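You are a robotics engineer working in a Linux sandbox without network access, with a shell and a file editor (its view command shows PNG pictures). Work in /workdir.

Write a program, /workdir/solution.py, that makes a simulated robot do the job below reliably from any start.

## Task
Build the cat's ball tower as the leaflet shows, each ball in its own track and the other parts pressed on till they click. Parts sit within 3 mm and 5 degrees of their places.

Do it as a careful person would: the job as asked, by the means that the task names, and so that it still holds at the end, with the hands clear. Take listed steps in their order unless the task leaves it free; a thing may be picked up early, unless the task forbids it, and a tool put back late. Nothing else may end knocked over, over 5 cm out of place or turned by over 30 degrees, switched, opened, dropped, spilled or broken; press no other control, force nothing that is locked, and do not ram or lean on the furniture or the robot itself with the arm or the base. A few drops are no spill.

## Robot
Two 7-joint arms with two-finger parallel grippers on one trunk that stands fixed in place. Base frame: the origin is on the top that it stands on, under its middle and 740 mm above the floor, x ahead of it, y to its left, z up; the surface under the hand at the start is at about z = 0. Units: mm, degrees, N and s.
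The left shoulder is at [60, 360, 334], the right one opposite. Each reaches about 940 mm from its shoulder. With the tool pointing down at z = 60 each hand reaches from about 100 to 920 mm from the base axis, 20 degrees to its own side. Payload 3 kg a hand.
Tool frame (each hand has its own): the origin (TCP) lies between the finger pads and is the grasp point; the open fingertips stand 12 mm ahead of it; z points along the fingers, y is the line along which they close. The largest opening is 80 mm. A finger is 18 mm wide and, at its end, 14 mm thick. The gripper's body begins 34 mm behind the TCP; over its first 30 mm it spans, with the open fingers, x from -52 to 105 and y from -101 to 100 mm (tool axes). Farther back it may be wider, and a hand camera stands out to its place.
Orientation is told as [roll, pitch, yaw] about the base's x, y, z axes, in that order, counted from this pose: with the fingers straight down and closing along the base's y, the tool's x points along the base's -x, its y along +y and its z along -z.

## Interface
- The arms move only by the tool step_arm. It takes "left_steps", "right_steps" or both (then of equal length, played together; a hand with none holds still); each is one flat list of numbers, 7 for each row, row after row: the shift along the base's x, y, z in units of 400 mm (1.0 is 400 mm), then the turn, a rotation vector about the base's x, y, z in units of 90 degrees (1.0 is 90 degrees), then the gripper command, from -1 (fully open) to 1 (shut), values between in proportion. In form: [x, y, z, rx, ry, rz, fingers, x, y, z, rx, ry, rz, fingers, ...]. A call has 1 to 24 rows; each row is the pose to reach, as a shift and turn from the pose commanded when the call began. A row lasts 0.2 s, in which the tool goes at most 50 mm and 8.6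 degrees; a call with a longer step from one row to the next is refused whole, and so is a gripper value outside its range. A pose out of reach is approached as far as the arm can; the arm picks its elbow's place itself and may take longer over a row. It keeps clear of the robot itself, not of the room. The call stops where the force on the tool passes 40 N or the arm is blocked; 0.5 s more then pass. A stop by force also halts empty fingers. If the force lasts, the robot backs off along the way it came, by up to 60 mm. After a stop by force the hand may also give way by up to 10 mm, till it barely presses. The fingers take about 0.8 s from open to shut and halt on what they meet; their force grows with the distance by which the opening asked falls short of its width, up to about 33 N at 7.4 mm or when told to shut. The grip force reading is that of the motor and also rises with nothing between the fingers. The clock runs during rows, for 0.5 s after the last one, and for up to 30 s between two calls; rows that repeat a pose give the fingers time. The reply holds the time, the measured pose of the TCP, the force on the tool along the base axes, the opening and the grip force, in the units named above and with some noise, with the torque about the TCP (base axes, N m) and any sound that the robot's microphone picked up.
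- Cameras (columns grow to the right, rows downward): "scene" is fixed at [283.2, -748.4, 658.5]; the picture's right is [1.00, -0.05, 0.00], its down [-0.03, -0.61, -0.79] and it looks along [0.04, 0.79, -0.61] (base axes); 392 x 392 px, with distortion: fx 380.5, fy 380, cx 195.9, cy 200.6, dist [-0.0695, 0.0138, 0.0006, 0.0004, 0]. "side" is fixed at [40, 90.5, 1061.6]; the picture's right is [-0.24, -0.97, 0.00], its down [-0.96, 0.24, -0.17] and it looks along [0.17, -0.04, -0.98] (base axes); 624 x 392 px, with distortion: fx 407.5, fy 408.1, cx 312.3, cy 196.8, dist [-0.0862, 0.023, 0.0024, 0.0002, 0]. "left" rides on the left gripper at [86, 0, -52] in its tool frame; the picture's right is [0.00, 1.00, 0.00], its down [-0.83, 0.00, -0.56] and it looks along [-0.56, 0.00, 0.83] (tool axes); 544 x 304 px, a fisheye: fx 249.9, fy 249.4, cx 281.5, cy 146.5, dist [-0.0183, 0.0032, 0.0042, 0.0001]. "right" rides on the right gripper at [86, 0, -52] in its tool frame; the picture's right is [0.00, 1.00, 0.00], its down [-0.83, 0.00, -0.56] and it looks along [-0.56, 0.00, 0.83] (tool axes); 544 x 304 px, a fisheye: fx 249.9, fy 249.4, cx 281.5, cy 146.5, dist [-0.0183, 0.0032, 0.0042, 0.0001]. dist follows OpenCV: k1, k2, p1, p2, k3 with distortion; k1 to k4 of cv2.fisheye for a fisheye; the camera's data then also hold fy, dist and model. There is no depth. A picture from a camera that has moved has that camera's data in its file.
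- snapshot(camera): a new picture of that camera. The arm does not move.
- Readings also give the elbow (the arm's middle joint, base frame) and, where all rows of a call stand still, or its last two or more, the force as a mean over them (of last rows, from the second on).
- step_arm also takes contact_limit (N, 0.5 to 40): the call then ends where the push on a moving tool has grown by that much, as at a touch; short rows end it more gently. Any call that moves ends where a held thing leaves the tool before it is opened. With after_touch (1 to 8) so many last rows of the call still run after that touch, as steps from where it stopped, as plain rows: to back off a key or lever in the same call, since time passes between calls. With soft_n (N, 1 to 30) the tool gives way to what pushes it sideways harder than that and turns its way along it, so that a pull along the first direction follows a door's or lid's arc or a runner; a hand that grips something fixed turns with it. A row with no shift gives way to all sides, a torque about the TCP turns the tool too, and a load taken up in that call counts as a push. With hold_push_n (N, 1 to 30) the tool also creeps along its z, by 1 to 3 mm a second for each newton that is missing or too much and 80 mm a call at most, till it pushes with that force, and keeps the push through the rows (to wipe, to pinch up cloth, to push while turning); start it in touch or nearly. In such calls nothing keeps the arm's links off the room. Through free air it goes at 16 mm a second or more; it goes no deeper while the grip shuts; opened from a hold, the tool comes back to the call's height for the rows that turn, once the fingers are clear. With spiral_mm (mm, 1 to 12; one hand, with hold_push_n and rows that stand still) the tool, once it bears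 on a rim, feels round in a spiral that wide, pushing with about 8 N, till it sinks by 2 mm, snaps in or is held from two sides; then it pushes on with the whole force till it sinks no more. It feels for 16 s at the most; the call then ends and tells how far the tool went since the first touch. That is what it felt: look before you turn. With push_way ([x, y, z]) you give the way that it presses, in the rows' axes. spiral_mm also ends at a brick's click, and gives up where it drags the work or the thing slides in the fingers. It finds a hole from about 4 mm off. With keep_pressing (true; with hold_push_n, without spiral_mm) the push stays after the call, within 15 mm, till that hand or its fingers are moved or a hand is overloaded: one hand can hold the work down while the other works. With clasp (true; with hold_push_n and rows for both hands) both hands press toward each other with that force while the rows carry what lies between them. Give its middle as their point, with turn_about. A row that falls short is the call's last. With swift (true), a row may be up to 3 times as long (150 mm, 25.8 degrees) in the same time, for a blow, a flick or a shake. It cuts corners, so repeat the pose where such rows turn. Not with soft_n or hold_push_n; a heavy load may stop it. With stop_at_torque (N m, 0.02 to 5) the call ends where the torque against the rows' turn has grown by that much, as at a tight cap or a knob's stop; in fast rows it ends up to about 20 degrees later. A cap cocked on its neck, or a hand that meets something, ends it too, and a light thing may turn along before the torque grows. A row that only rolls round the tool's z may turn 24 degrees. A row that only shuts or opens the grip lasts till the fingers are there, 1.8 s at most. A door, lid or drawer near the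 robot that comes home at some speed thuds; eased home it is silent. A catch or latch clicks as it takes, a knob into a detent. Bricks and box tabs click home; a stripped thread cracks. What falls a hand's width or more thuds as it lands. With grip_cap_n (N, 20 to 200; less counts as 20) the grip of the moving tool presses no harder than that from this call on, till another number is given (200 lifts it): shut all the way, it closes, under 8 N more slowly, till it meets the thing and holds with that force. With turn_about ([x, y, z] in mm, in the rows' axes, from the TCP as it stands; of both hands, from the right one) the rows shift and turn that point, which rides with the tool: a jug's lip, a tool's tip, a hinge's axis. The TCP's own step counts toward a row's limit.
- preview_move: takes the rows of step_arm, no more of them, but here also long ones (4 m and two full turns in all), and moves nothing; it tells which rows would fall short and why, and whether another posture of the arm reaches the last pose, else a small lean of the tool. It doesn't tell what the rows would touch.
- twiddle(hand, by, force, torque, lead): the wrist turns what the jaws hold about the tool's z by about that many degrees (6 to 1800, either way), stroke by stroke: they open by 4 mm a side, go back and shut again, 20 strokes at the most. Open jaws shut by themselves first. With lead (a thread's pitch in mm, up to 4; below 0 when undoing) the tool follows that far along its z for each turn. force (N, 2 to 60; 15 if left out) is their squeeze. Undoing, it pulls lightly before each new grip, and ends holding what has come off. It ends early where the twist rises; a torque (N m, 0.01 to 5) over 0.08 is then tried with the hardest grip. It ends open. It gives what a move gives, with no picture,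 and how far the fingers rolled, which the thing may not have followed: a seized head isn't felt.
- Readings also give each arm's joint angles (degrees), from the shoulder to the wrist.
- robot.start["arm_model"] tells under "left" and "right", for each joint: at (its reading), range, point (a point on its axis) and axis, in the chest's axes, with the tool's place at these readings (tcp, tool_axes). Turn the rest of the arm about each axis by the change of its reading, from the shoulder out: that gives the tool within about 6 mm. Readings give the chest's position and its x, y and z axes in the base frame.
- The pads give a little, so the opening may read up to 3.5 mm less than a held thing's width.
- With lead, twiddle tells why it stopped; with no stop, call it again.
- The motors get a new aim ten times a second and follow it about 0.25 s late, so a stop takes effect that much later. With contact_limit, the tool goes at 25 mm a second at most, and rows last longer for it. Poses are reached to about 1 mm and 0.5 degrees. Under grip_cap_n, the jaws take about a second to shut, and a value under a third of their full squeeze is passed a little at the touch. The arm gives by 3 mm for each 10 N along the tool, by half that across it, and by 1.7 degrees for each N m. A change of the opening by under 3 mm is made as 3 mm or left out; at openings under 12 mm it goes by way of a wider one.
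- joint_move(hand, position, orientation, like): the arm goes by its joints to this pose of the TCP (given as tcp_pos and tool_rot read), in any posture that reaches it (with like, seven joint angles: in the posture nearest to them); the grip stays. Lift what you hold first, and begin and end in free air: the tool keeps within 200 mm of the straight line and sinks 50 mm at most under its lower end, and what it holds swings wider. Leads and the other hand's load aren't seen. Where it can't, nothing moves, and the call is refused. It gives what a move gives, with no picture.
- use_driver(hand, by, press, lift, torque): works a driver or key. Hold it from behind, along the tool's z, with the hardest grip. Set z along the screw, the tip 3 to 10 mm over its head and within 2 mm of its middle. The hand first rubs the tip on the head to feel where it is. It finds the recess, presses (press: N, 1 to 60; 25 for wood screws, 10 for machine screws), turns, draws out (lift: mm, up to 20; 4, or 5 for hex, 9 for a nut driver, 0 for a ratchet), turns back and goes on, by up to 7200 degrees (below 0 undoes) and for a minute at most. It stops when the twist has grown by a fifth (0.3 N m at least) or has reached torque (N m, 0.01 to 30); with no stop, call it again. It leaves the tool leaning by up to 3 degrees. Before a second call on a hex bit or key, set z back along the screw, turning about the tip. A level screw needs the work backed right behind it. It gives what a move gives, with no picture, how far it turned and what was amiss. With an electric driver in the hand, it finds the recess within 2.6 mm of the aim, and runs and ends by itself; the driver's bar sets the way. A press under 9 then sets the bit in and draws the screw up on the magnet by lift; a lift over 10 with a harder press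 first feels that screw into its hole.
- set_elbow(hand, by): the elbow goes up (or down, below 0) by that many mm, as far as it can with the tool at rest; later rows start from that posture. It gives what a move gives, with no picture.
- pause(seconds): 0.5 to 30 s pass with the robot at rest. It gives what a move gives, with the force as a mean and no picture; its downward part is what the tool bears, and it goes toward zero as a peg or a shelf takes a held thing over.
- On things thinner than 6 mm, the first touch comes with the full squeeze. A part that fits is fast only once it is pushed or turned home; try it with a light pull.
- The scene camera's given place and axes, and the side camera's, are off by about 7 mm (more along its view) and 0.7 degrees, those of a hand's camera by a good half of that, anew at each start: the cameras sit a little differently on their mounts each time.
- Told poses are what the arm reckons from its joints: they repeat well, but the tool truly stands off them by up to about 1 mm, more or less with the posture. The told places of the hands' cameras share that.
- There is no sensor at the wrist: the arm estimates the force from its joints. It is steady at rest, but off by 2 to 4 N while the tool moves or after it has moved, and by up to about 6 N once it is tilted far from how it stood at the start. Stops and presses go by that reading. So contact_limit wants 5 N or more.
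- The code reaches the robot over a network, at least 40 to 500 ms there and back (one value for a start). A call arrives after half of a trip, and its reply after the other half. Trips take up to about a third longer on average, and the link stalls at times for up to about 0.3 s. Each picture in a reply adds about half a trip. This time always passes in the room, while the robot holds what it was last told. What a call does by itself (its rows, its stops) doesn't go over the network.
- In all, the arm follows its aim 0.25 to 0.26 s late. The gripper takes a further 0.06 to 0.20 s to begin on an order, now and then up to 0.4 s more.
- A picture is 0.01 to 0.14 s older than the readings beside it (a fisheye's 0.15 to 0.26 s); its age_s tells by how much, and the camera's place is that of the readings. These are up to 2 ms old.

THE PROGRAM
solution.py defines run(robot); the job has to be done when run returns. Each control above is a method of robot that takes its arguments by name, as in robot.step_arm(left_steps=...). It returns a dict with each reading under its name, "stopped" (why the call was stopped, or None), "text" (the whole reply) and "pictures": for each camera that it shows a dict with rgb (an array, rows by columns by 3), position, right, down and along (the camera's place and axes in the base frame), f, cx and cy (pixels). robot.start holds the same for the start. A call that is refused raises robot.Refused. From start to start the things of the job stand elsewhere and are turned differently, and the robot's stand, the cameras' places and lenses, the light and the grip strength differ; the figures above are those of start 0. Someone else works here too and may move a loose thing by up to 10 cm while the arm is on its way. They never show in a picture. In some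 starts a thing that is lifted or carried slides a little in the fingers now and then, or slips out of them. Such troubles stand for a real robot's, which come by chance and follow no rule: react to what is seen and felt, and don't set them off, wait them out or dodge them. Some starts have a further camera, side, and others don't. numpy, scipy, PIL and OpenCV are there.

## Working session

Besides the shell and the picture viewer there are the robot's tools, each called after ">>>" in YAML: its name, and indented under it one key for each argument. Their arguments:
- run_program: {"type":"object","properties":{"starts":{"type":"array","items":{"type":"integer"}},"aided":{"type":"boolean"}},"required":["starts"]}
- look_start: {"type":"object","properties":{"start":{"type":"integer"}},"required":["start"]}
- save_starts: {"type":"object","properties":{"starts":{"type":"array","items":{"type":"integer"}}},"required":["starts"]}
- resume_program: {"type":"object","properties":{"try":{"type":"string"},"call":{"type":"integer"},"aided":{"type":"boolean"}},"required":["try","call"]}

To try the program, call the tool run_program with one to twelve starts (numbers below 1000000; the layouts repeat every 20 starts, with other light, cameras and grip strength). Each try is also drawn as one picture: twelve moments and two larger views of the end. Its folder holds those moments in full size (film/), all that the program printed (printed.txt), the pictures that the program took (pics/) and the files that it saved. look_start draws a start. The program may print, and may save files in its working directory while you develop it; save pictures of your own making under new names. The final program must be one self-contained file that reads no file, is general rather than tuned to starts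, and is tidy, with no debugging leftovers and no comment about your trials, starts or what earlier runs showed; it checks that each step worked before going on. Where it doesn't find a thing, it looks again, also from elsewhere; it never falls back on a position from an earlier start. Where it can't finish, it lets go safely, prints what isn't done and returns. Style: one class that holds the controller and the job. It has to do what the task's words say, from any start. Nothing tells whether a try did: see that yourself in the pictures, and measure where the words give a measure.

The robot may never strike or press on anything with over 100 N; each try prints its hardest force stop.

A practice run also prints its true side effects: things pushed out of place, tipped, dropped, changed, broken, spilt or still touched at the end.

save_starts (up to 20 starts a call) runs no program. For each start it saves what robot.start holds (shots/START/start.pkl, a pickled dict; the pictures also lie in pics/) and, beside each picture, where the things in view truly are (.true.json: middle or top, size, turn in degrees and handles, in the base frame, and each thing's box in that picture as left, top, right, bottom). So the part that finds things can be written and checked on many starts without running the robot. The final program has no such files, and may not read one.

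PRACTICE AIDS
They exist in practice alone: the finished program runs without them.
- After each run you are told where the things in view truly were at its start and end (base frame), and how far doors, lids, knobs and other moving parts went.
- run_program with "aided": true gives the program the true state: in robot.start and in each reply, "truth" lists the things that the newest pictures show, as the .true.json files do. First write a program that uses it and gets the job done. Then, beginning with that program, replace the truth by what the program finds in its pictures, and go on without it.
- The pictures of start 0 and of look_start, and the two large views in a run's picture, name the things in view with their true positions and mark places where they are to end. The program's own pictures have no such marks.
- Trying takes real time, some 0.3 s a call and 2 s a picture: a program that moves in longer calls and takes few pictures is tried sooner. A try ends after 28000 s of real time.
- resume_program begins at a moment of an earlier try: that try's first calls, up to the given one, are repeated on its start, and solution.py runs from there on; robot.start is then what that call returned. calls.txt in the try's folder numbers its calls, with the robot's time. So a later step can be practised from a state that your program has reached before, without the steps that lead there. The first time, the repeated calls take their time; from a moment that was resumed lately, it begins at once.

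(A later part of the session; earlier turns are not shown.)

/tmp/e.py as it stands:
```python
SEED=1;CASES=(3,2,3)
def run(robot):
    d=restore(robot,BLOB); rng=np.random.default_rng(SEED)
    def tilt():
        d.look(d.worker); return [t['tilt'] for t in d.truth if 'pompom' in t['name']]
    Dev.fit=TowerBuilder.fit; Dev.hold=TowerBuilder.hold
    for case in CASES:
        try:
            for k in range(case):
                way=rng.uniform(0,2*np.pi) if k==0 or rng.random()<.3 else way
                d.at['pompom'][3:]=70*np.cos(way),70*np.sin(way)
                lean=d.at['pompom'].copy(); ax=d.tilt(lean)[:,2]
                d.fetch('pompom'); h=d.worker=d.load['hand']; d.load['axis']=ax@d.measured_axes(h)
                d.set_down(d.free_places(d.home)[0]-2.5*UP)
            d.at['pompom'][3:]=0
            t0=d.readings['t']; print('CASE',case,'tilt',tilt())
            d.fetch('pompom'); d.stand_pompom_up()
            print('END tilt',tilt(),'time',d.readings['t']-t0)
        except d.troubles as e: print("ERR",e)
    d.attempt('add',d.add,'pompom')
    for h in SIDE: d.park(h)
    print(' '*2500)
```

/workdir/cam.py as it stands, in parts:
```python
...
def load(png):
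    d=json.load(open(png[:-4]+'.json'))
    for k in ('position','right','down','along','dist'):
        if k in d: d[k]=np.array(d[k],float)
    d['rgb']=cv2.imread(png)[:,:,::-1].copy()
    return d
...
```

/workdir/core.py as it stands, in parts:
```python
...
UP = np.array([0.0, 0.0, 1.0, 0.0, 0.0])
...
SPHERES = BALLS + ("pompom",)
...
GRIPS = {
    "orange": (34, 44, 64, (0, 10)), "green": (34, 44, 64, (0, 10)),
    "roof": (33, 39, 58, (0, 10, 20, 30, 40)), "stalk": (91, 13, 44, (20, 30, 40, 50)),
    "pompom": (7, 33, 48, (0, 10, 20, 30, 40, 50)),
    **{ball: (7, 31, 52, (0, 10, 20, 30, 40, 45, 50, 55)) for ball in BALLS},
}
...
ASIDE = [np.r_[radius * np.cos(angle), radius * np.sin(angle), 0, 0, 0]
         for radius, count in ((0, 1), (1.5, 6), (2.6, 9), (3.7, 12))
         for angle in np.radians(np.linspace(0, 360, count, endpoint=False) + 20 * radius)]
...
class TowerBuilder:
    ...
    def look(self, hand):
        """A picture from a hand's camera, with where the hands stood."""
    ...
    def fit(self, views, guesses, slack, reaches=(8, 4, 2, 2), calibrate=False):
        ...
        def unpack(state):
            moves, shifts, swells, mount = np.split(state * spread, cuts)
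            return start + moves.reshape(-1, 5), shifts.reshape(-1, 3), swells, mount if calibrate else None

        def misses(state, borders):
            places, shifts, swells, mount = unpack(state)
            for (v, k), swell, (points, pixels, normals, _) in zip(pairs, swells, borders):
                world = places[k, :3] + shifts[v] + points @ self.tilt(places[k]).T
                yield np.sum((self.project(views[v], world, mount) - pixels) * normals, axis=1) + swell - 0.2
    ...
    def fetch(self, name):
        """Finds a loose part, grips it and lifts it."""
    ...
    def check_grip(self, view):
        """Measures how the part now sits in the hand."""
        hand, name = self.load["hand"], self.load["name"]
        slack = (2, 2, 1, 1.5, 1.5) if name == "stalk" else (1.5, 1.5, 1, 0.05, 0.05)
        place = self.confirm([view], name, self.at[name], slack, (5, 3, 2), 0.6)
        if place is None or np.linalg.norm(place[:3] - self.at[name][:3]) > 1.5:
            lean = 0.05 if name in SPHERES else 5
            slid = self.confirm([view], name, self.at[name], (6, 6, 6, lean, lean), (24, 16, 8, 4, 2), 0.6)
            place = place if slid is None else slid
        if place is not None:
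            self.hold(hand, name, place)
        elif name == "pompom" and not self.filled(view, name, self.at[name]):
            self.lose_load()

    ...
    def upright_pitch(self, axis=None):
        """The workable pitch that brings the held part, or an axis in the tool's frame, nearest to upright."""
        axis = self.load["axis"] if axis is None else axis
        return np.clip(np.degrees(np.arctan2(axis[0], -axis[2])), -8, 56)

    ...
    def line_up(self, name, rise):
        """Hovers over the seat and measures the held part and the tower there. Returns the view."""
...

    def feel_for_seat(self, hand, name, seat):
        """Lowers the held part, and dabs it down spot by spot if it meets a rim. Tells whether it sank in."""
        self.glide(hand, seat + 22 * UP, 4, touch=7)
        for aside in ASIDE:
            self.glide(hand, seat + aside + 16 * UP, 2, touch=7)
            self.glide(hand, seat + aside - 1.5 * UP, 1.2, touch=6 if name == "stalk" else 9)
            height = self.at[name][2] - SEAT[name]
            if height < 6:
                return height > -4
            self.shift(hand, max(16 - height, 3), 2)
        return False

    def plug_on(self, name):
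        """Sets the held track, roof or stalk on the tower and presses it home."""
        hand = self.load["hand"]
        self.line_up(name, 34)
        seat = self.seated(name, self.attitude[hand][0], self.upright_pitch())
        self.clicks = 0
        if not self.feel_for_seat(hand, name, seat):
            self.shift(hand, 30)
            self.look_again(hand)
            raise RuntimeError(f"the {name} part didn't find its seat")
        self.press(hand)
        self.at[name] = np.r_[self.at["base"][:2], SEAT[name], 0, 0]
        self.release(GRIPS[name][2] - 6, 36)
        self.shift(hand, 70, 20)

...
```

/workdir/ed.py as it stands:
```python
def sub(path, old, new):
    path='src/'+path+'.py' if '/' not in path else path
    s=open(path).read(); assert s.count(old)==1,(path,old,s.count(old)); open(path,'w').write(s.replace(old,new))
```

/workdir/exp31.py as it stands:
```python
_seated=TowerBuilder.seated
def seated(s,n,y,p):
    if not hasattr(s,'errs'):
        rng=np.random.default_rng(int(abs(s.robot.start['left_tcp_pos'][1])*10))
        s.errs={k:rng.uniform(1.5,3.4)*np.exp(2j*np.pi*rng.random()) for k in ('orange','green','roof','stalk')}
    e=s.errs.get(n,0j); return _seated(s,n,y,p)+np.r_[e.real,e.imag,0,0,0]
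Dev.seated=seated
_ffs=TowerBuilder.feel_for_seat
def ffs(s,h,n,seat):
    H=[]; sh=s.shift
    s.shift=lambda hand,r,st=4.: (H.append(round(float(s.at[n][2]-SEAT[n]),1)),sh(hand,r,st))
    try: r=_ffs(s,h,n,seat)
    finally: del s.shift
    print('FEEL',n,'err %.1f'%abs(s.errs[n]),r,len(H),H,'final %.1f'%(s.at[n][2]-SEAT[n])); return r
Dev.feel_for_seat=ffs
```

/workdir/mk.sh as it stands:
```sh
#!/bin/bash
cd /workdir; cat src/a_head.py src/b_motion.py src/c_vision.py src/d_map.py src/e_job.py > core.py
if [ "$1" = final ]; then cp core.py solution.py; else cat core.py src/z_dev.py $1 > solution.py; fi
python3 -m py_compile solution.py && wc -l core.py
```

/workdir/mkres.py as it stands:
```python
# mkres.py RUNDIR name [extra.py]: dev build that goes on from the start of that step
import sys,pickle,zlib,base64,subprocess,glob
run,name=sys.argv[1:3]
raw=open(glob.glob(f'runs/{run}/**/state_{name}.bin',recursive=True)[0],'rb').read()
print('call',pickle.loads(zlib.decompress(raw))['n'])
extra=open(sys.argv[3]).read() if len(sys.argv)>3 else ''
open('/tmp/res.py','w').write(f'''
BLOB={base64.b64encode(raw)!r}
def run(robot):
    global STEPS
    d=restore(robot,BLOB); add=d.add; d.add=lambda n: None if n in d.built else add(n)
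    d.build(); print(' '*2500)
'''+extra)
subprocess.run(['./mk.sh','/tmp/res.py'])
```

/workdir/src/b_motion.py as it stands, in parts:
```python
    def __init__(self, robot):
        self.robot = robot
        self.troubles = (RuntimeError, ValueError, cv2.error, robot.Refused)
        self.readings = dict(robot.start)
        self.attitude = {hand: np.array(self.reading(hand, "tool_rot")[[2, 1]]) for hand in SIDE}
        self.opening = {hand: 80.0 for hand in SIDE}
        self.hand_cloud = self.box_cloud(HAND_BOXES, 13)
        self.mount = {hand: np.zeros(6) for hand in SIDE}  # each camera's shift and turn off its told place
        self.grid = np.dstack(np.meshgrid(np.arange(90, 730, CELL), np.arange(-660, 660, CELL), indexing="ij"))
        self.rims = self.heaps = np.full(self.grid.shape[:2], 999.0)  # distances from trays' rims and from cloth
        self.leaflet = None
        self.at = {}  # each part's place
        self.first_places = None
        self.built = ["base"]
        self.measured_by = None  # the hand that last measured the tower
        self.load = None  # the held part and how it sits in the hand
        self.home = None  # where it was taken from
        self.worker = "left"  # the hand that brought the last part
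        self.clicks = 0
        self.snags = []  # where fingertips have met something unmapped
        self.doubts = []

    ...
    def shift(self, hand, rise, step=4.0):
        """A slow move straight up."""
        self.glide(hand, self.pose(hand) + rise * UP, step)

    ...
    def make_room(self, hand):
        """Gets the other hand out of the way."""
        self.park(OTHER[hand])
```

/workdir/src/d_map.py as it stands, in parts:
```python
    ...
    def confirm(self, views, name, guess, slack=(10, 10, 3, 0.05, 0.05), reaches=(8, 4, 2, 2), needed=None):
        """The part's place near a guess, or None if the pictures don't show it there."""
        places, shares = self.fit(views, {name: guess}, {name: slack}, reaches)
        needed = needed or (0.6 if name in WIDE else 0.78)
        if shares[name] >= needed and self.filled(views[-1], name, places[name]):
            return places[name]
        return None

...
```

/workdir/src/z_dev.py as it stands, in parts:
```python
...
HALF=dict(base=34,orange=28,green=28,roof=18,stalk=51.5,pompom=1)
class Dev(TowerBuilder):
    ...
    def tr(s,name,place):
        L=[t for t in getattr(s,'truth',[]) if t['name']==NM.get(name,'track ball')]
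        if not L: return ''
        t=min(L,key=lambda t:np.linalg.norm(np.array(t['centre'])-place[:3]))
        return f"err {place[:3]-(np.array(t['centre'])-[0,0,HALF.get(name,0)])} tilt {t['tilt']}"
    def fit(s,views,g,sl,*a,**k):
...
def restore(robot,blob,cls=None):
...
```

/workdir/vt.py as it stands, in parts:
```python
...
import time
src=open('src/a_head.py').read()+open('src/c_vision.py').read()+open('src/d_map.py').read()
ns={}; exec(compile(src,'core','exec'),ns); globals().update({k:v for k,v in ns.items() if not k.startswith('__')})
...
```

```bash
cd /workdir && for s in 141 142 143 147; do echo "--- $s"; grep -E "FEEL|^adding|^moving|gave up|Not on|built|unwind" runs/043_start$s/printed.txt | cut -c1-230 | head -24; done; awk '/add stalk/{f=1} f' runs/043_start142/printed.txt | grep -vE "^\s*$" | cut -c1-190 | head -50
```

```text
--- 141
FEEL orange err 1.6 True 0 [] final 0.8
FEEL green err 1.6 True 0 [] final 1.6
FEEL roof err 2.5 True 3 [11.5, 11.5, 11.1] final 3.3
FEEL stalk err 1.6 True 2 [12.8, 13.0] final 2.4
The tower is built.
--- 142
FEEL orange err 3.2 True 18 [10.1, 10.0, 9.7, 9.8, 10.1, 10.1, 9.8, 10.2, 10.0, 7.3, 7.3, 9.7, 9.9, 9.7, 9.5, 9.6, 10.0, 10.0] final 3.3
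FEEL green err 1.7 True 4 [12.2, 12.3, 12.2, 12.2] final 1.9
FEEL roof err 2.4 True 2 [11.6, 11.3] final 4.9
FEEL stalk err 2.8 False 28 [12.9, 12.9, 12.9, 12.8, 12.9, 12.6, 12.6, 12.8, 12.7, 12.9, 12.6, 12.7, 12.7, 12.4, 12.3, 12.3, 12.4, 12.3, 12.3, 12.1, 12.1, 12.1, 12.0, 11.8, 11.9, 12.0, 11.8, 11.4] final 16.3
adding the stalk part: the stalk part didn't find its seat
FEEL stalk err 2.8 False 28 [14.2, 14.2, 14.2, 14.0, 13.9, 13.9, 14.0, 13.8, 14.2, 13.9, 13.7, 13.8, 13.6, 13.6, 13.4, 13.7, 13.4, 13.4, 13.1, 13.2, 12.9, 12.9, 12.9, 12.9, 12.4, 12.3, 12.3, 11.7] final 16.0
adding the stalk part: the stalk part didn't find its seat
FEEL stalk err 2.8 False 28 [14.3, 14.1, 14.2, 14.0, 13.9, 13.7, 13.6, 13.7, 13.5, 13.2, 13.2, 13.2, 13.2, 13.0, 12.8, 12.6, 12.5, 12.1, 12.2, 12.1, 12.0, 11.8, 11.6, 11.1, 11.1, 11.0, 10.5, 10.1] final 15.8
adding the stalk part: the stalk part didn't find its seat
FEEL stalk err 2.8 False 28 [13.9, 13.7, 13.9, 13.7, 13.7, 13.3, 13.1, 12.9, 13.0, 13.0, 12.6, 12.4, 12.4, 12.1, 12.0, 11.8, 11.4, 11.3, 11.3, 10.9, 10.6, 10.3, 10.4, 10.2, 9.6, 9.5, 9.0, 8.5] final 16.1
adding the stalk part: the stalk part didn't find its seat
FEEL stalk err 2.8 True 11 [10.9, 10.9, 10.8, 10.5, 10.1, 9.5, 8.8, 8.2, 7.8, 6.9, 6.4] final 6.0
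adding the stalk part: the stalk part is nowhere to be seen
adding the stalk part: the stalk part is nowhere to be seen
adding the stalk part: the stalk part is nowhere to be seen
adding the stalk part: the stalk part is nowhere to be seen
gave up adding the stalk part
Not on the tower: stalk, pompom
--- 143
FEEL orange err 2.3 True 0 [] final 2.1
FEEL green err 1.7 True 0 [] final 1.2
FEEL roof err 3.0 True 5 [11.5, 11.5, 11.4, 11.6, 11.5] final 1.0
FEEL stalk err 2.8 True 2 [12.5, 12.3] final 1.9
The tower is built.
--- 147
FEEL orange err 1.9 True 2 [6.1, 10.4] final 1.6
FEEL green err 1.9 True 4 [11.3, 12.2, 12.0, 11.9] final 1.5
adding the roof part: the roof part slipped out of the fingers
adding the roof part: the roof part slipped out of the fingers
FEEL roof err 1.8 True 4 [9.2, 9.6, 11.5, 11.8] final 1.8
FEEL stalk err 2.4 True 2 [11.3, 11.4] final 1.0
The tower is built.
== [273] t=433.4 add stalk
    [277] fit stalk r1 [ 305.78 -461.36    6.3     0.01    0.01] 0.89 err [-1.22 -0.36 -0.2 ] tilt 0
    [279] fit stalk r2 [ 305.58 -461.26    6.16    0.05    0.02] 0.86 err [-1.42 -0.26 -0.34] tilt 0
  [283] hold stalk off [-31.47   0.    85.11] axis [ 0.35 -0.   -0.94] w 12.6 pose [ 305.7 -461.5   96.9  -15.    20. ]
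    [287] fit stalk r1 [392.41 -72.67 202.15   0.23  -0.82] 0.93 err [-0.59 -0.67  0.65] tilt 0
  [287] hold stalk off [-31.84   0.12  84.77] axis [ 0.36 -0.   -0.93] w 12.6 pose [392.   -72.9  292.7   15.    20.37]
    [287] fit roof r1 [393.42 -75.21 144.06   0.    -0.  ] 1.00 err [ 0.42 -0.21  0.06] tilt 0
FEEL stalk err 2.8 False 28 [12.9, 12.9, 12.9, 12.8, 12.9, 12.6, 12.6, 12.8, 12.7, 12.9, 12.6, 12.7, 12.7, 12.4, 12.3, 12.3, 12.4, 12.3, 12.3, 12.1, 12.1, 12.1, 12.0, 11.8, 11.9, 12.0, 11.8,
    [378] fit roof l1 [393.58 -74.29 144.04  -0.01  -0.01] 1.00 err [0.58 0.71 0.04] tilt 0
adding the stalk part: the stalk part didn't find its seat
== [380] t=594.2 add stalk
    [383] fit stalk r1 [380.34 -75.88 202.85  -3.02   7.55] 0.93 err [-7.66 -2.88  1.35] tilt 10
    [383] fit stalk r1 [379.41 -76.16 204.54  -2.99   7.25] 1.00 err [-8.59 -3.16  3.04] tilt 10
  [383] hold stalk off [-18.58  -0.85  86.37] axis [ 0.23  0.01 -0.97] w 12.6 pose [392.3  -71.1  291.8   15.    21.15]
    [383] fit roof r1 [393.46 -75.37 144.07   0.    -0.  ] 1.00 err [ 0.46 -0.37  0.07] tilt 0
FEEL stalk err 2.8 False 28 [14.2, 14.2, 14.2, 14.0, 13.9, 13.9, 14.0, 13.8, 14.2, 13.9, 13.7, 13.8, 13.6, 13.6, 13.4, 13.7, 13.4, 13.4, 13.1, 13.2, 12.9, 12.9, 12.9, 12.9, 12.4, 12.3, 12.3,
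    [474] fit roof l1 [393.16 -74.51 144.02  -0.01  -0.01] 1.00 err [0.16 0.49 0.02] tilt 0
adding the stalk part: the stalk part didn't find its seat
== [476] t=730.4 add stalk
    [479] fit stalk r1 [380.39 -77.13 203.    -3.95   7.39] 0.59 err [-5.61 -3.13  1.5 ] tilt 14
    [479] fit stalk r1 [374.3  -78.83 204.68  -4.85  10.71] 0.89 err [-11.7   -4.83   3.18] tilt 14
  [479] hold stalk off [-0.13 -3.06 87.78] axis [ 0.03  0.03 -1.  ] w 12.6 pose [392.6  -70.7  290.2   15.    13.32]
    [479] fit roof r1 [393.48 -75.49 144.03   0.    -0.01] 1.00 err [ 0.48 -0.49  0.03] tilt 0
FEEL stalk err 2.8 False 28 [14.3, 14.1, 14.2, 14.0, 13.9, 13.7, 13.6, 13.7, 13.5, 13.2, 13.2, 13.2, 13.2, 13.0, 12.8, 12.6, 12.5, 12.1, 12.2, 12.1, 12.0, 11.8, 11.6, 11.1, 11.1, 11.0, 10.5,
    [570] fit roof l1 [393.35 -74.36 144.05  -0.01  -0.01] 1.00 err [0.35 0.64 0.05] tilt 0
adding the stalk part: the stalk part didn't find its seat
== [572] t=873.8 add stalk
    [575] fit stalk r1 [379.68 -75.47 204.14  -3.65   5.31] 0.52 err [-4.32 -3.47  1.64] tilt 18
    [575] fit stalk r1 [371.36 -77.8  206.11  -5.35  10.41] 0.87 err [-12.64  -5.8    3.61] tilt 18
  [575] hold stalk off [21.72 -3.61 84.15] axis [-0.17  0.04 -0.98] w 12.8 pose [393.4  -68.2  289.7   15.     1.51]
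    [575] fit roof r1 [393.68 -75.14 144.02  -0.    -0.01] 1.00 err [ 0.68 -0.14  0.02] tilt 0
FEEL stalk err 2.8 False 28 [13.9, 13.7, 13.9, 13.7, 13.7, 13.3, 13.1, 12.9, 13.0, 13.0, 12.6, 12.4, 12.4, 12.1, 12.0, 11.8, 11.4, 11.3, 11.3, 10.9, 10.6, 10.3, 10.4, 10.2, 9.6, 9.5, 9.0, 8.
    [666] fit roof l1 [393.56 -74.34 144.06  -0.01  -0.01] 1.00 err [0.56 0.66 0.06] tilt 0
adding the stalk part: the stalk part didn't find its seat
== [668] t=1024.2 add stalk
    [671] fit stalk r1 [382.08 -74.8  203.2   -3.6    5.11] 0.52 err [-6.92 -3.8   0.7 ] tilt 23
    [671] fit stalk r1 [373.57 -77.57 205.21  -7.75  15.06] 0.77 err [-15.43  -6.57   2.71] tilt 23
  [671] hold stalk off [40.58 -3.68 78.27] axis [-0.42  0.06 -0.91] w 12.8 pose [400.7 -66.2 288.4  15.   -8. ]
    [671] fit roof r1 [393.7  -75.09 143.83  -0.    -0.01] 1.00 err [ 0.7  -0.09 -0.17] tilt 0
FEEL stalk err 2.8 True 11 [10.9, 10.9, 10.8, 10.5, 10.1, 9.5, 8.8, 8.2, 7.8, 6.9, 6.4] final 6.0
  [707] touch [390.67 -74.57 173.96  -7.8   14.93] [417.6 -63.1 257.2  15.   -8. ] [ 2.2 -2.4 -1.2]
  [721] pressed 0 [417.  -62.7 230.6  15.   -8. ] [ 1.9 -1.5 -0.9] 12.8
    [729] fit roof r1 [393.05 -75.22 144.02  -0.    -0.01] 0.97 err [ 0.05 -0.22  0.02] tilt 0
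    [740] fit stalk l1 [310.19 462.69   5.79  -0.    -0.01] 0.58 err [ -80.81  529.69 -129.71] tilt 99
    [750] fit stalk l1 [135.89 572.47   6.14  -0.    -0.  ] 0.52 err [-255.11  639.47 -129.36] tilt 99
    [750] fit stalk l1 [ 471.54 -151.62    5.84   -0.      0.  ] 0.53 err [  80.54  -84.62 -129.66] tilt 99
    [765] fit stalk r1 [ 312.53 -133.87    6.02   -0.      0.01] 0.53 err [ -78.47  -66.87 -129.48] tilt 99
adding the stalk part: the stalk part is nowhere to be seen
== [770] t=1167.7 add stalk
    [780] fit stalk l1 [214.82 598.05   5.94   0.    -0.01] 0.58 err [-176.18  665.05 -129.56] tilt 99
```

View /workdir/runs/043_start142/film.png

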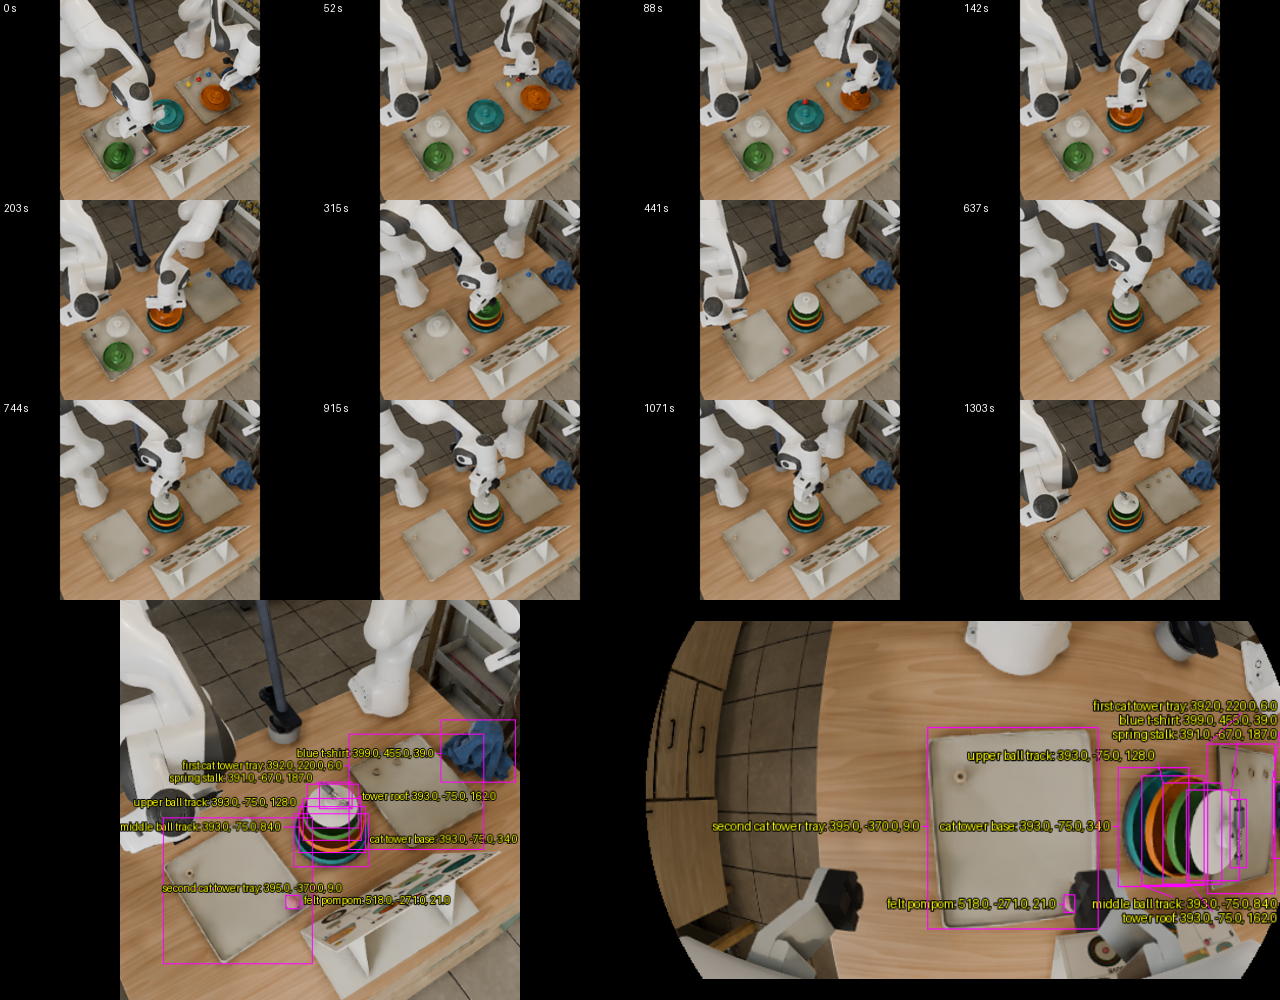

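```bash
cd /workdir && python3 - <<'EOF'
from ed import sub
sub('c_vision','''            moves, shifts, swells, mount = np.split(state * spread, cuts)
            return start + moves.reshape(-1, 5), shifts.reshape(-1, 3), swells, mount if calibrate else None
''','''            moves, shifts, swells, mount = np.split(state * spread, cuts)
            places = start + moves.reshape(-1, 5)
            if "stalk" in guesses:  # it swings about the knob that the fingers hold
                place = places[names.index("stalk")]
                place[:3] += GRIPS["stalk"][0] * (self.tilt(guesses["stalk"]) - self.tilt(place))[:, 2]
            return places, shifts.reshape(-1, 3), swells, mount if calibrate else None
''')
sub('e_job','''slack = (2, 2, 1, 1.5, 1.5) if name == "stalk" else''','''slack = (1, 1, 0.7, 2, 2) if name == "stalk" else''')
sub('e_job','''            lean = 0.05 if name in SPHERES else 5
            slid = self.confirm([view], name, self.at[name], (6, 6, 6, lean, lean), (24, 16, 8, 4, 2), 0.6)
''','''            slide, lean = (6, 0.05) if name in SPHERES else (2, 8) if name == "stalk" else (6, 5)
            slid = self.confirm([view], name, self.at[name], (slide,) * 3 + (lean,) * 2, (24, 16, 8, 4, 2), 0.6)
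''')
sub('e_job','''    def feel_for_seat(self, hand, name, seat):''','''    def feel_for_seat(self, hand, name):''')
sub('e_job','''        self.glide(hand, seat + 22 * UP, 4, touch=7)
        for aside in ASIDE:
            self.glide(hand, seat + aside + 16 * UP, 2, touch=7)
            self.glide(hand, seat + aside - 1.5 * UP, 1.2, touch=6 if name == "stalk" else 9)
''','''        step, touch = (0.9, 6) if name == "stalk" else (1.2, 9)
        for aside in ASIDE:
            seat = self.seated(name, self.attitude[hand][0], self.upright_pitch()) + aside
            self.glide(hand, seat + 16 * UP, 2.5, touch=7)
            self.glide(hand, seat - 1.5 * UP, step, touch)
''')
sub('e_job','''            self.shift(hand, max(16 - height, 3), 2)
''','''            self.shift(hand, max(16 - height, 3), 2)
            if name == "stalk":  # a dab can swing it in the fingers
                self.check_grip(self.look(hand))
''')
sub('e_job','''        seat = self.seated(name, self.attitude[hand][0], self.upright_pitch())
        self.clicks = 0
        if not self.feel_for_seat(hand, name, seat):''','''        self.clicks = 0
        if not self.feel_for_seat(hand, name):''')
s=open('exp31.py').read().replace('def ffs(s,h,n,seat)','def ffs(s,h,n)').replace('_ffs(s,h,n,seat)','_ffs(s,h,n)'); open('exp31.py','w').write(s)
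s=open('src/z_dev.py').read()
s=s.replace("-[0,0,HALF.get(name,0)])}","-HALF.get(name,0)*s.tilt(place)[:,2])}"); open('src/z_dev.py','w').write(s)
EOF
(cat exp31.py; cat <<'EOF'
def run(robot):
    d=restore(robot,BLOB); n='stalk'; d.fetch(n); h=d.load['hand']; d.make_room(h); e0=d.errs[n]
    gl=d.glide
    def glide(hand,goal,step=44.,touch=None):
        if touch==6: goal=goal+5.5*UP
        return gl(hand,goal,step,touch)
    d.glide=glide
    for k,e in enumerate((e0,-e0,1j*e0,-1j*e0,.6*e0,-.6j*e0,0j)):
        d.errs[n]=e; d.line_up(n,34); d.feel_for_seat(h,n); d.shift(h,30,3); d.check_grip(d.look(h))
    print(' '*2500)
EOF
) > /tmp/e.py; python3 mkres.py 043_start142 stalk /tmp/e.py
```

```text
1302 core.py
call 273
```

>>> resume_program:
  try: "043_start142"
  call: 273
  aided: true

```text
start 142: the program ran to its end; ended at 632 s after 147 calls; force stops 0; side effects: cat stalk is still touched; picture: runs/044_start142/film.png
truly, at the start (base frame, mm): cat tower base middle [392.0, -75.0, 34.0], turned -172.0 degrees; track ball middle [287.0, 232.0, 22.0], turned -91.0 degrees; track ball middle [286.0, 157.0, 22.0], turned -91.0 degrees; track ball middle [288.0, 307.0, 22.0], turned -91.0 degrees; middle ball track middle [442.0, 239.0, 32.0], turned -91.0 degrees; upper ball track middle [466.0, -405.0, 32.0], turned -86.0 degrees; tower roof middle [312.0, -328.0, 22.0], turned -86.0 degrees; spring stalk middle [307.0, -461.0, 58.0], turned -86.0 degrees; felt pompom middle [518.0, -271.0, 21.0], turned 34.0 degrees; second cat tower tray middle [395.0, -370.0, 9.0], turned -86.0 degrees; cat tower leaflet middle [688.0, -83.0, 133.0], turned -91.0 degrees; first cat tower tray middle [392.0, 220.0, 6.0], turned -91.0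 degrees; blue t-shirt middle [399.0, 455.0, 39.0], its own corners (two of the hem, then the upper outer ends) [[403.0, 378.0, 7.0], [372.0, 461.0, 2.0], [499.0, 475.0, 1.0], [327.0, 399.0, 3.0]], the middle of its top edge [474.0, 516.0, 7.0], 15% lying open
truly, at the end (base frame, mm): cat tower base middle [393.0, -75.0, 34.0], turned -172.0 degrees; track ball middle [326.0, -36.0, 33.0], turned -92.0 degrees; track ball middle [337.0, -42.0, 77.0], turned -106.0 degrees; track ball middle [349.0, -48.0, 121.0], turned -65.0 degrees; middle ball track middle [393.0, -75.0, 84.0], turned -107.0 degrees; upper ball track middle [393.0, -75.0, 128.0], turned -71.0 degrees; tower roof middle [393.0, -75.0, 162.0], turned -70.0 degrees; spring stalk middle [395.0, -73.0, 252.0], turned -54.0 degrees; felt pompom middle [518.0, -271.0, 21.0], turned 34.0 degrees; blue t-shirt middle [399.0, 455.0, 39.0], its own corners (two of the hem, then the upper outer ends) [[403.0, 378.0, 7.0], [372.0, 461.0, 2.0], [499.0, 475.0, 1.0], [327.0, 399.0, 3.0]], the middle of its top edge [474.0, 516.0, 7.0], 15% lying open; cat tower leaflet middle [688.0, -83.0, 133.0], turned -91.0 degrees; first cat tower tray middle [392.0, 220.0, 6.0], turned -91.0 degrees; second cat tower tray middle [395.0, -370.0, 9.0], turned -86.0 degrees
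```

```bash
cd /workdir && grep -vE "^\s*$|left the tool|hold stalk|fit roof" runs/044_start142/printed.txt | cut -c1-170 | head -90
```

```text
    [277] fit stalk r1 [ 305.28 -461.31    6.47   -0.01    0.03] 0.91 err [-1.69 -0.3  -0.03] tilt 0
    [279] fit stalk r2 [ 305.49 -461.28    6.26    0.03    0.03] 0.89 err [-1.48 -0.3  -0.24] tilt 0
    [287] fit stalk r1 [393.68 -72.94 202.27  -0.1   -1.41] 0.98 err [-0.58 -0.85  0.75] tilt 1
    [291] fit stalk r1 [391.81 -74.05 184.13  -0.65   0.01] 0.98 err [-1.18 -0.46  0.63] tilt 1
    [295] fit stalk r1 [392.6  -72.86 184.14  -0.29  -0.12] 0.90 err [-0.51 -0.6   0.64] tilt 1
    [299] fit stalk r1 [391.69 -71.72 184.06  -0.08   0.3 ] 0.90 err [-1.04 -0.65  0.56] tilt 1
    [303] fit stalk r1 [390.45 -72.42 184.3   -0.32  -0.08] 0.97 err [-0.62 -0.13  0.8 ] tilt 1
    [307] fit stalk r1 [389.48 -73.19 184.47   0.09   0.14] 0.96 err [-0.4  -0.27  0.97] tilt 1
FEEL stalk err 2.8 True 5 [12.5, 12.8, 12.7, 12.9, 12.6] final 4.4
    [311] fit stalk r1 [392.96 -74.67 201.99   0.13  -1.01] 0.93 err [-0.94  0.21  0.49] tilt 0
    [311] fit stalk r1 [392.96 -74.67 202.06   0.14  -1.03] 0.93 err [-0.97  0.21  0.55] tilt 0
    [314] fit stalk r1 [395.28 -77.94 201.94  -0.27  -0.22] 0.94 err [-0.92 -0.69  0.44] tilt 1
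    [318] fit stalk r1 [395.41 -77.19 184.16  -0.37   0.01] 0.88 err [-0.58  0.14  0.66] tilt 1
    [322] fit stalk r1 [396.91 -77.56 184.58  -0.69  -0.27] 0.92 err [-0.34 -0.94  1.07] tilt 1
    [326] fit stalk r1 [395.79 -76.42 183.88  -0.32  -0.35] 0.91 err [-0.52 -0.13  0.38] tilt 1
    [330] fit stalk r1 [394.   -76.81 183.41  -0.54  -0.06] 0.91 err [-1.06 -0.33  0.91] tilt 1
    [334] fit stalk r1 [393.93 -78.44 183.89  -0.43   0.16] 0.90 err [-0.93 -0.05  0.39] tilt 1
    [338] fit stalk r1 [395.55 -79.14 183.74  -0.35   0.31] 0.88 err [-0.17 -0.82  0.24] tilt 1
    [342] fit stalk r1 [396.31 -79.19 184.35  -0.43  -0.11] 0.92 err [-0.78 -0.8   0.85] tilt 1
    [346] fit stalk r1 [396.98 -75.34 184.46  -0.56   0.02] 0.92 err [-1.   -0.83  0.96] tilt 1
    [350] fit stalk r1 [394.69 -74.14 183.96  -0.16  -0.08] 0.89 err [-1.38 -0.    0.46] tilt 1
FEEL stalk err 2.8 True 9 [13.0, 12.9, 12.9, 13.0, 12.9, 12.9, 12.7, 13.1, 12.9] final 4.3
    [354] fit stalk r1 [392.96 -75.2  201.77  -0.08   0.7 ] 0.97 err [-0.41 -0.13  0.27] tilt 2
    [357] fit stalk r1 [390.95 -77.41 202.17   0.08  -0.  ] 0.93 err [-1.05 -0.48  0.67] tilt 1
    [361] fit stalk r1 [391.44 -76.49 184.23  -0.03   0.27] 0.96 err [-0.31 -0.46  0.73] tilt 1
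FEEL stalk err 2.8 True 1 [12.6] final 4.2
    [365] fit stalk r1 [393.3  -75.61 202.38   0.57  -0.47] 0.95 err [-1.12 -0.13  0.87] tilt 1
    [365] fit stalk r1 [393.11 -75.64 203.06   0.61  -0.68] 0.94 err [-1.5  -0.19  1.56] tilt 1
    [368] fit stalk r1 [396.49 -72.65 201.41   1.14   0.19] 1.00 err [-1.34 -0.67  1.9 ] tilt 2
    [372] fit stalk r1 [395.57 -73.81 185.03   0.51   0.31] 0.90 err [-1.15 -0.27  1.53] tilt 2
    [376] fit stalk r1 [396.49 -73.02 184.3    0.36   0.44] 0.92 err [-1.12 -0.34  1.8 ] tilt 2
    [380] fit stalk r1 [395.45 -71.74 184.83   0.71   0.35] 0.93 err [-1.23 -0.38  1.32] tilt 2
    [384] fit stalk r1 [394.65 -72.75 185.04   0.48   0.24] 0.93 err [-1.14 -0.18  1.54] tilt 2
FEEL stalk err 2.8 True 4 [13.9, 13.8, 13.5, 13.7] final 4.0
    [388] fit stalk r1 [392.99 -75.15 202.14   0.04   1.59] 0.95 err [-1.58 -0.19  1.62] tilt 3
    [388] fit stalk r1 [393.1  -75.1  201.61  -0.01   1.85] 0.95 err [-1.24 -0.09  1.08] tilt 3
    [391] fit stalk r1 [391.97 -74.22 202.44   0.56  -0.06] 0.95 err [-1.08 -0.72  0.94] tilt 1
FEEL stalk err 1.7 True 0 [] final 4.5
    [395] fit stalk r1 [393.32 -75.03 202.07  -0.39  -0.15] 0.97 err [-0.81 -0.69  0.57] tilt 1
    [395] fit stalk r1 [393.17 -75.04 202.69  -0.34  -0.37] 0.98 err [-1.16 -0.74  1.19] tilt 1
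    [398] fit stalk r1 [394.71 -74.51 202.81  -0.59  -0.23] 1.00 err [-1.49 -0.99  1.3 ] tilt 2
    [402] fit stalk r1 [395.13 -73.49 185.07  -0.68   0.09] 0.93 err [-1.79  0.12  1.57] tilt 2
    [406] fit stalk r1 [395.09 -74.71 184.37  -1.12   1.03] 0.94 err [-0.99 -0.7   0.85] tilt 3
    [410] fit stalk r1 [393.88 -72.27 184.38  -0.91   0.18] 0.93 err [-0.96 -0.45  1.87] tilt 2
FEEL stalk err 1.7 True 3 [13.8, 14.1, 13.9] final 3.5
    [414] fit stalk r1 [392.86 -74.71 201.15  -1.48   0.39] 0.96 err [-0.79 -0.38  1.64] tilt 3
    [414] fit stalk r1 [392.77 -74.74 201.46  -1.42   0.19] 0.96 err [-1.06 -0.46  1.95] tilt 3
    [416] fit stalk r1 [392.76 -74.75 201.44  -1.43   0.21] 0.97 err [-1.05 -0.47  1.93] tilt 3
FEEL stalk err 0.0 True 0 [] final 4.5
    [420] fit stalk r1 [392.77 -75.29 202.28  -1.48   0.1 ] 0.96 err [-2.15 -0.96  1.76] tilt 3
```

```bash
cd /workdir && cp -r src src_v2 && ./mk.sh exp31.py
```

```text
1302 core.py
```

>>> run_program:
  starts: [142,144,146,149]
  aided: true

```text
start 142: the program ran to its end; ended at 516 s after 327 calls; force stops 0; side effects: none; picture: runs/045_start142/film.png
truly, at the start (base frame, mm): cat tower base middle [392.0, -75.0, 34.0], turned -172.0 degrees; track ball middle [287.0, 232.0, 22.0], turned -91.0 degrees; track ball middle [286.0, 157.0, 22.0], turned -91.0 degrees; track ball middle [288.0, 307.0, 22.0], turned -91.0 degrees; middle ball track middle [442.0, 239.0, 32.0], turned -91.0 degrees; upper ball track middle [466.0, -405.0, 32.0], turned -86.0 degrees; tower roof middle [312.0, -328.0, 22.0], turned -86.0 degrees; spring stalk middle [307.0, -461.0, 58.0], turned -86.0 degrees; felt pompom middle [518.0, -271.0, 21.0], turned 34.0 degrees; second cat tower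 tray middle [395.0, -370.0, 9.0], turned -86.0 degrees; cat tower leaflet middle [688.0, -83.0, 133.0], turned -91.0 degrees; first cat tower tray middle [392.0, 220.0, 6.0], turned -91.0 degrees; blue t-shirt middle [399.0, 455.0, 39.0], its own corners (two of the hem, then the upper outer ends) [[403.0, 378.0, 7.0], [372.0, 461.0, 2.0], [499.0, 475.0, 1.0], [327.0, 399.0, 3.0]], the middle of its top edge [474.0, 516.0, 7.0], 15% lying open
truly, at the end (base frame, mm): cat tower base middle [392.0, -74.0, 34.0], turned -172.0 degrees; track ball middle [325.0, -36.0, 33.0], turned -91.0 degrees; track ball middle [336.0, -42.0, 77.0], turned -106.0 degrees; track ball middle [346.0, -49.0, 121.0], turned -97.0 degrees; middle ball track middle [392.0, -74.0, 84.0], turned -106.0 degrees; upper ball track middle [392.0, -74.0, 128.0], turned -71.0 degrees; tower roof middle [392.0, -74.0, 162.0], turned -69.0 degrees; spring stalk middle [392.0, -74.0, 220.0], turned -56.0 degrees; felt pompom middle [392.0, -74.0, 277.0], turned 4.0 degrees; blue t-shirt middle [399.0, 455.0, 39.0], its own corners (two of the hem, then the upper outer ends) [[403.0, 378.0, 7.0], [372.0, 461.0, 2.0], [499.0, 475.0, 1.0], [327.0, 399.0, 3.0]], the middle of its top edge [474.0, 516.0, 7.0], 15% lying open; second cat tower tray middle [395.0, -370.0, 9.0], turned -86.0 degrees; first cat tower tray middle [392.0, 220.0, 6.0], turned -91.0 degrees

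start 144: the program ran to its end; ended at 546 s after 279 calls; force stops 0; side effects: none; picture: runs/045_start144/film.png
truly, at the start (base frame, mm): cat tower base middle [273.0, 0.0, 34.0], turned 163.0 degrees; track ball middle [198.0, 307.0, 22.0], turned -92.0 degrees; track ball middle [196.0, 232.0, 22.0], turned -92.0 degrees; track ball middle [200.0, 382.0, 22.0], turned -92.0 degrees; middle ball track middle [353.0, 313.0, 32.0], turned -92.0 degrees; upper ball track middle [363.0, -353.0, 32.0], turned -92.0 degrees; tower roof middle [217.0, -260.0, 22.0], turned -92.0 degrees; spring stalk middle [198.0, -392.0, 58.0], turned -92.0 degrees; felt pompom middle [452.0, 45.0, 17.0], turned -175.0 degrees; cat tower leaflet middle [592.0, 21.0, 133.0], turned -90.0 degrees; first cat tower tray middle [303.0, 295.0, 6.0], turned -92.0 degrees; blue t-shirt middle [299.0, 555.0, 39.0], its own corners (two of the hem, then the upper outer ends) [[303.0, 478.0, 7.0], [272.0, 561.0, 2.0], [399.0, 575.0, 1.0], [227.0, 499.0, 3.0]], the middle of its top edge [374.0, 616.0, 7.0], 15% lying open; second cat tower tray middle [296.0, -310.0, 9.0], turned -92.0 degrees
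truly, at the end (base frame, mm): cat tower base middle [270.0, 2.0, 34.0], turned 163.0 degrees; track ball middle [204.0, 40.0, 33.0], turned -81.0 degrees; track ball middle [215.0, 34.0, 77.0], turned -108.0 degrees; track ball middle [227.0, 30.0, 121.0], turned -104.0 degrees; middle ball track middle [270.0, 2.0, 84.0], turned -122.0 degrees; upper ball track middle [270.0, 2.0, 128.0], turned -63.0 degrees; tower roof middle [270.0, 2.0, 162.0], turned -77.0 degrees; spring stalk middle [270.0, 2.0, 220.0], turned -65.0 degrees; felt pompom middle [270.0, 2.0, 277.0], turned 158.0 degrees; blue t-shirt middle [299.0, 555.0, 39.0], its own corners (two of the hem, then the upper outer ends) [[303.0, 478.0, 7.0], [272.0, 561.0, 2.0], [399.0, 575.0, 1.0], [227.0, 499.0, 3.0]], the middle of its top edge [374.0, 616.0, 7.0], 15% lying open; second cat tower tray middle [296.0, -310.0, 9.0], turned -92.0 degrees; first cat tower tray middle [303.0, 294.0, 6.0], turned -92.0 degrees

start 146: the program ran to its end; ended at 438 s after 276 calls; force stops 0; side effects: none; picture: runs/045_start146/film.png
truly, at the start (base frame, mm): cat tower base middle [268.0, -45.0, 34.0], turned 160.0 degrees; track ball middle [245.0, 278.0, 22.0], turned -95.0 degrees; track ball middle [238.0, 203.0, 22.0], turned -95.0 degrees; track ball middle [252.0, 353.0, 22.0], turned -95.0 degrees; middle ball track middle [400.0, 274.0, 32.0], turned -95.0 degrees; upper ball track middle [418.0, -375.0, 32.0], turned -90.0 degrees; tower roof middle [270.0, -287.0, 22.0], turned -90.0 degrees; spring stalk middle [255.0, -420.0, 58.0], turned -90.0 degrees; felt pompom middle [421.0, -233.0, 21.0], turned -81.0 degrees; cat tower leaflet middle [635.0, -40.0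, 133.0], turned -90.0 degrees; first cat tower tray middle [349.0, 258.0, 6.0], turned -95.0 degrees; second cat tower tray middle [350.0, -335.0, 9.0], turned -90.0 degrees; blue t-shirt middle [349.0, 505.0, 39.0], its own corners (two of the hem, then the upper outer ends) [[353.0, 428.0, 7.0], [322.0, 511.0, 2.0], [449.0, 525.0, 1.0], [277.0, 449.0, 3.0]], the middle of its top edge [424.0, 566.0, 7.0], 15% lying open
truly, at the end (base frame, mm): cat tower base middle [268.0, -44.0, 34.0], turned 160.0 degrees; track ball middle [199.0, -5.0, 33.0], turned -83.0 degrees; track ball middle [212.0, -12.0, 77.0], turned -111.0 degrees; track ball middle [221.0, -19.0, 121.0], turned -167.0 degrees; middle ball track middle [268.0, -44.0, 84.0], turned -125.0 degrees; upper ball track middle [268.0, -44.0, 128.0], turned -60.0 degrees; tower roof middle [268.0, -44.0, 162.0], turned -76.0 degrees; spring stalk middle [268.0, -44.0, 220.0], turned -45.0 degrees; felt pompom middle [268.0, -44.0, 277.0], turned -127.0 degrees; blue t-shirt middle [349.0, 505.0, 39.0], its own corners (two of the hem, then the upper outer ends) [[353.0, 428.0, 7.0], [322.0, 511.0, 2.0], [449.0, 525.0, 1.0], [277.0, 449.0, 3.0]], the middle of its top edge [424.0, 566.0, 7.0], 15% lying open; second cat tower tray middle [350.0, -335.0, 9.0], turned -90.0 degrees; first cat tower tray middle [349.0, 258.0, 6.0], turned -95.0 degrees

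start 149: the program ran to its end; ended at 479 s after 310 calls; force stops 0; side effects: none; picture: runs/045_start149/film.png
truly, at the start (base frame, mm): cat tower base middle [326.0, 21.0, 34.0], turned 89.0 degrees; track ball middle [289.0, 305.0, 22.0], turned -87.0 degrees; track ball middle [293.0, 230.0, 22.0], turned -87.0 degrees; track ball middle [285.0, 380.0, 22.0], turned -87.0 degrees; middle ball track middle [443.0, 323.0, 32.0], turned -87.0 degrees; upper ball track middle [440.0, -361.0, 32.0], turned -85.0 degrees; tower roof middle [285.0, -286.0, 22.0], turned -85.0 degrees; spring stalk middle [282.0, -420.0, 58.0], turned -85.0 degrees; felt pompom middle [488.0, -87.0, 17.0], turned 102.0 degrees; cat tower leaflet middle [665.0, -86.0, 133.0], turned -87.0 degrees; first cat tower tray middle [394.0, 301.0, 6.0], turned -87.0 degrees; second cat tower tray middle [369.0, -327.0, 9.0], turned -85.0 degrees; blue t-shirt middle [399.0, 556.0, 39.0], its own corners (two of the hem, then the upper outer ends) [[403.0, 478.0, 7.0], [372.0, 561.0, 2.0], [498.0, 575.0, 1.0], [327.0, 499.0, 3.0]], the middle of its top edge [474.0, 616.0, 7.0], 15% lying open
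truly, at the end (base frame, mm): cat tower base middle [326.0, 21.0, 34.0], turned 89.0 degrees; track ball middle [259.0, 61.0, 33.0], turned -88.0 degrees; track ball middle [270.0, 53.0, 77.0], turned -102.0 degrees; track ball middle [278.0, 46.0, 121.0], turned -162.0 degrees; middle ball track middle [326.0, 21.0, 84.0], turned -117.0 degrees; upper ball track middle [326.0, 21.0, 128.0], turned -55.0 degrees; tower roof middle [325.0, 21.0, 162.0], turned -71.0 degrees; spring stalk middle [325.0, 21.0, 220.0], turned -39.0 degrees; felt pompom middle [325.0, 21.0, 277.0], turned 109.0 degrees; blue t-shirt middle [399.0, 556.0, 39.0], its own corners (two of the hem, then the upper outer ends) [[403.0, 478.0, 7.0], [372.0, 561.0, 2.0], [498.0, 575.0, 1.0], [327.0, 499.0, 3.0]], the middle of its top edge [474.0, 616.0, 7.0], 15% lying open; second cat tower tray middle [369.0, -327.0, 9.0], turned -85.0 degrees; first cat tower tray middle [394.0, 301.0, 6.0], turned -87.0 degrees
```

```bash
cd /workdir; for s in 142 144 146 149; do echo "--- $s"; grep -E "FEEL|^adding|^moving|gave up|Not on|built|unwind|leant|No click" runs/045_start$s/printed.txt | cut -c1-200 | head -14; done
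```

```text
--- 142
FEEL orange err 3.2 True 3 [10.6, 10.3, 8.2] final -0.1
FEEL green err 1.7 True 5 [9.5, 12.1, 12.2, 12.1, 10.0] final 2.3
FEEL roof err 2.4 True 2 [11.6, 11.8] final 5.1
FEEL stalk err 2.8 True 5 [12.6, 12.8, 12.9, 12.8, 12.7] final 2.3
The tower is built.
--- 144
FEEL orange err 2.0 True 0 [] final 1.3
FEEL green err 2.1 True 1 [12.8] final 2.0
FEEL roof err 1.6 True 0 [] final 1.4
FEEL stalk err 2.6 True 1 [14.6] final 3.8
The tower is built.
--- 146
FEEL orange err 2.5 True 0 [] final 1.3
FEEL green err 3.0 True 3 [10.1, 12.1, 9.4] final 3.2
FEEL roof err 2.0 True 0 [] final 2.2
FEEL stalk err 2.3 True 4 [11.7, 11.6, 11.6, 10.6] final 0.1
The tower is built.
--- 149
FEEL orange err 2.6 True 4 [12.5, 12.6, 12.7, 12.6] final 1.8
FEEL green err 3.1 True 6 [13.1, 13.1, 13.3, 13.2, 13.2, 13.2] final 2.6
FEEL roof err 2.4 True 0 [] final 4.4
FEEL stalk err 2.9 True 7 [12.5, 12.5, 12.7, 12.4, 12.3, 12.4, 12.4] final 1.8
The tower is built.
```

```bash
cd /workdir && ./mk.sh final && awk 'length>120{print FILENAME": "FNR": "length}' solution.py; python3 -m pyflakes solution.py 2>&1 | head; python3 - <<'EOF'
import re
s=open('/workdir/solution.py').read()
for n in re.findall(r'def (\w+)',s)+re.findall(r'^([A-Z_]+)\b',s,re.M):
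    if len(re.findall(r'\b'+n+r'\b',s))<2: print('unused',n)
print([l.strip() for l in s.splitlines() if 'print(' in l])
EOF
diff final_v1.py solution.py | grep -c '^[<>]'; cp solution.py final_v2.py
```

```text
1302 core.py
python3.13: No module named pyflakes
unused __init__
['print(f"reaching for the {name} part: {trouble}")', 'print(f"{what}: {trouble}")', 'print(trouble)', 'print(trouble)', 'print("Not on the tower: " + ", ".join(missing) if missing else "The tower is built.", *self.doubts, sep="\\n")']
220
```

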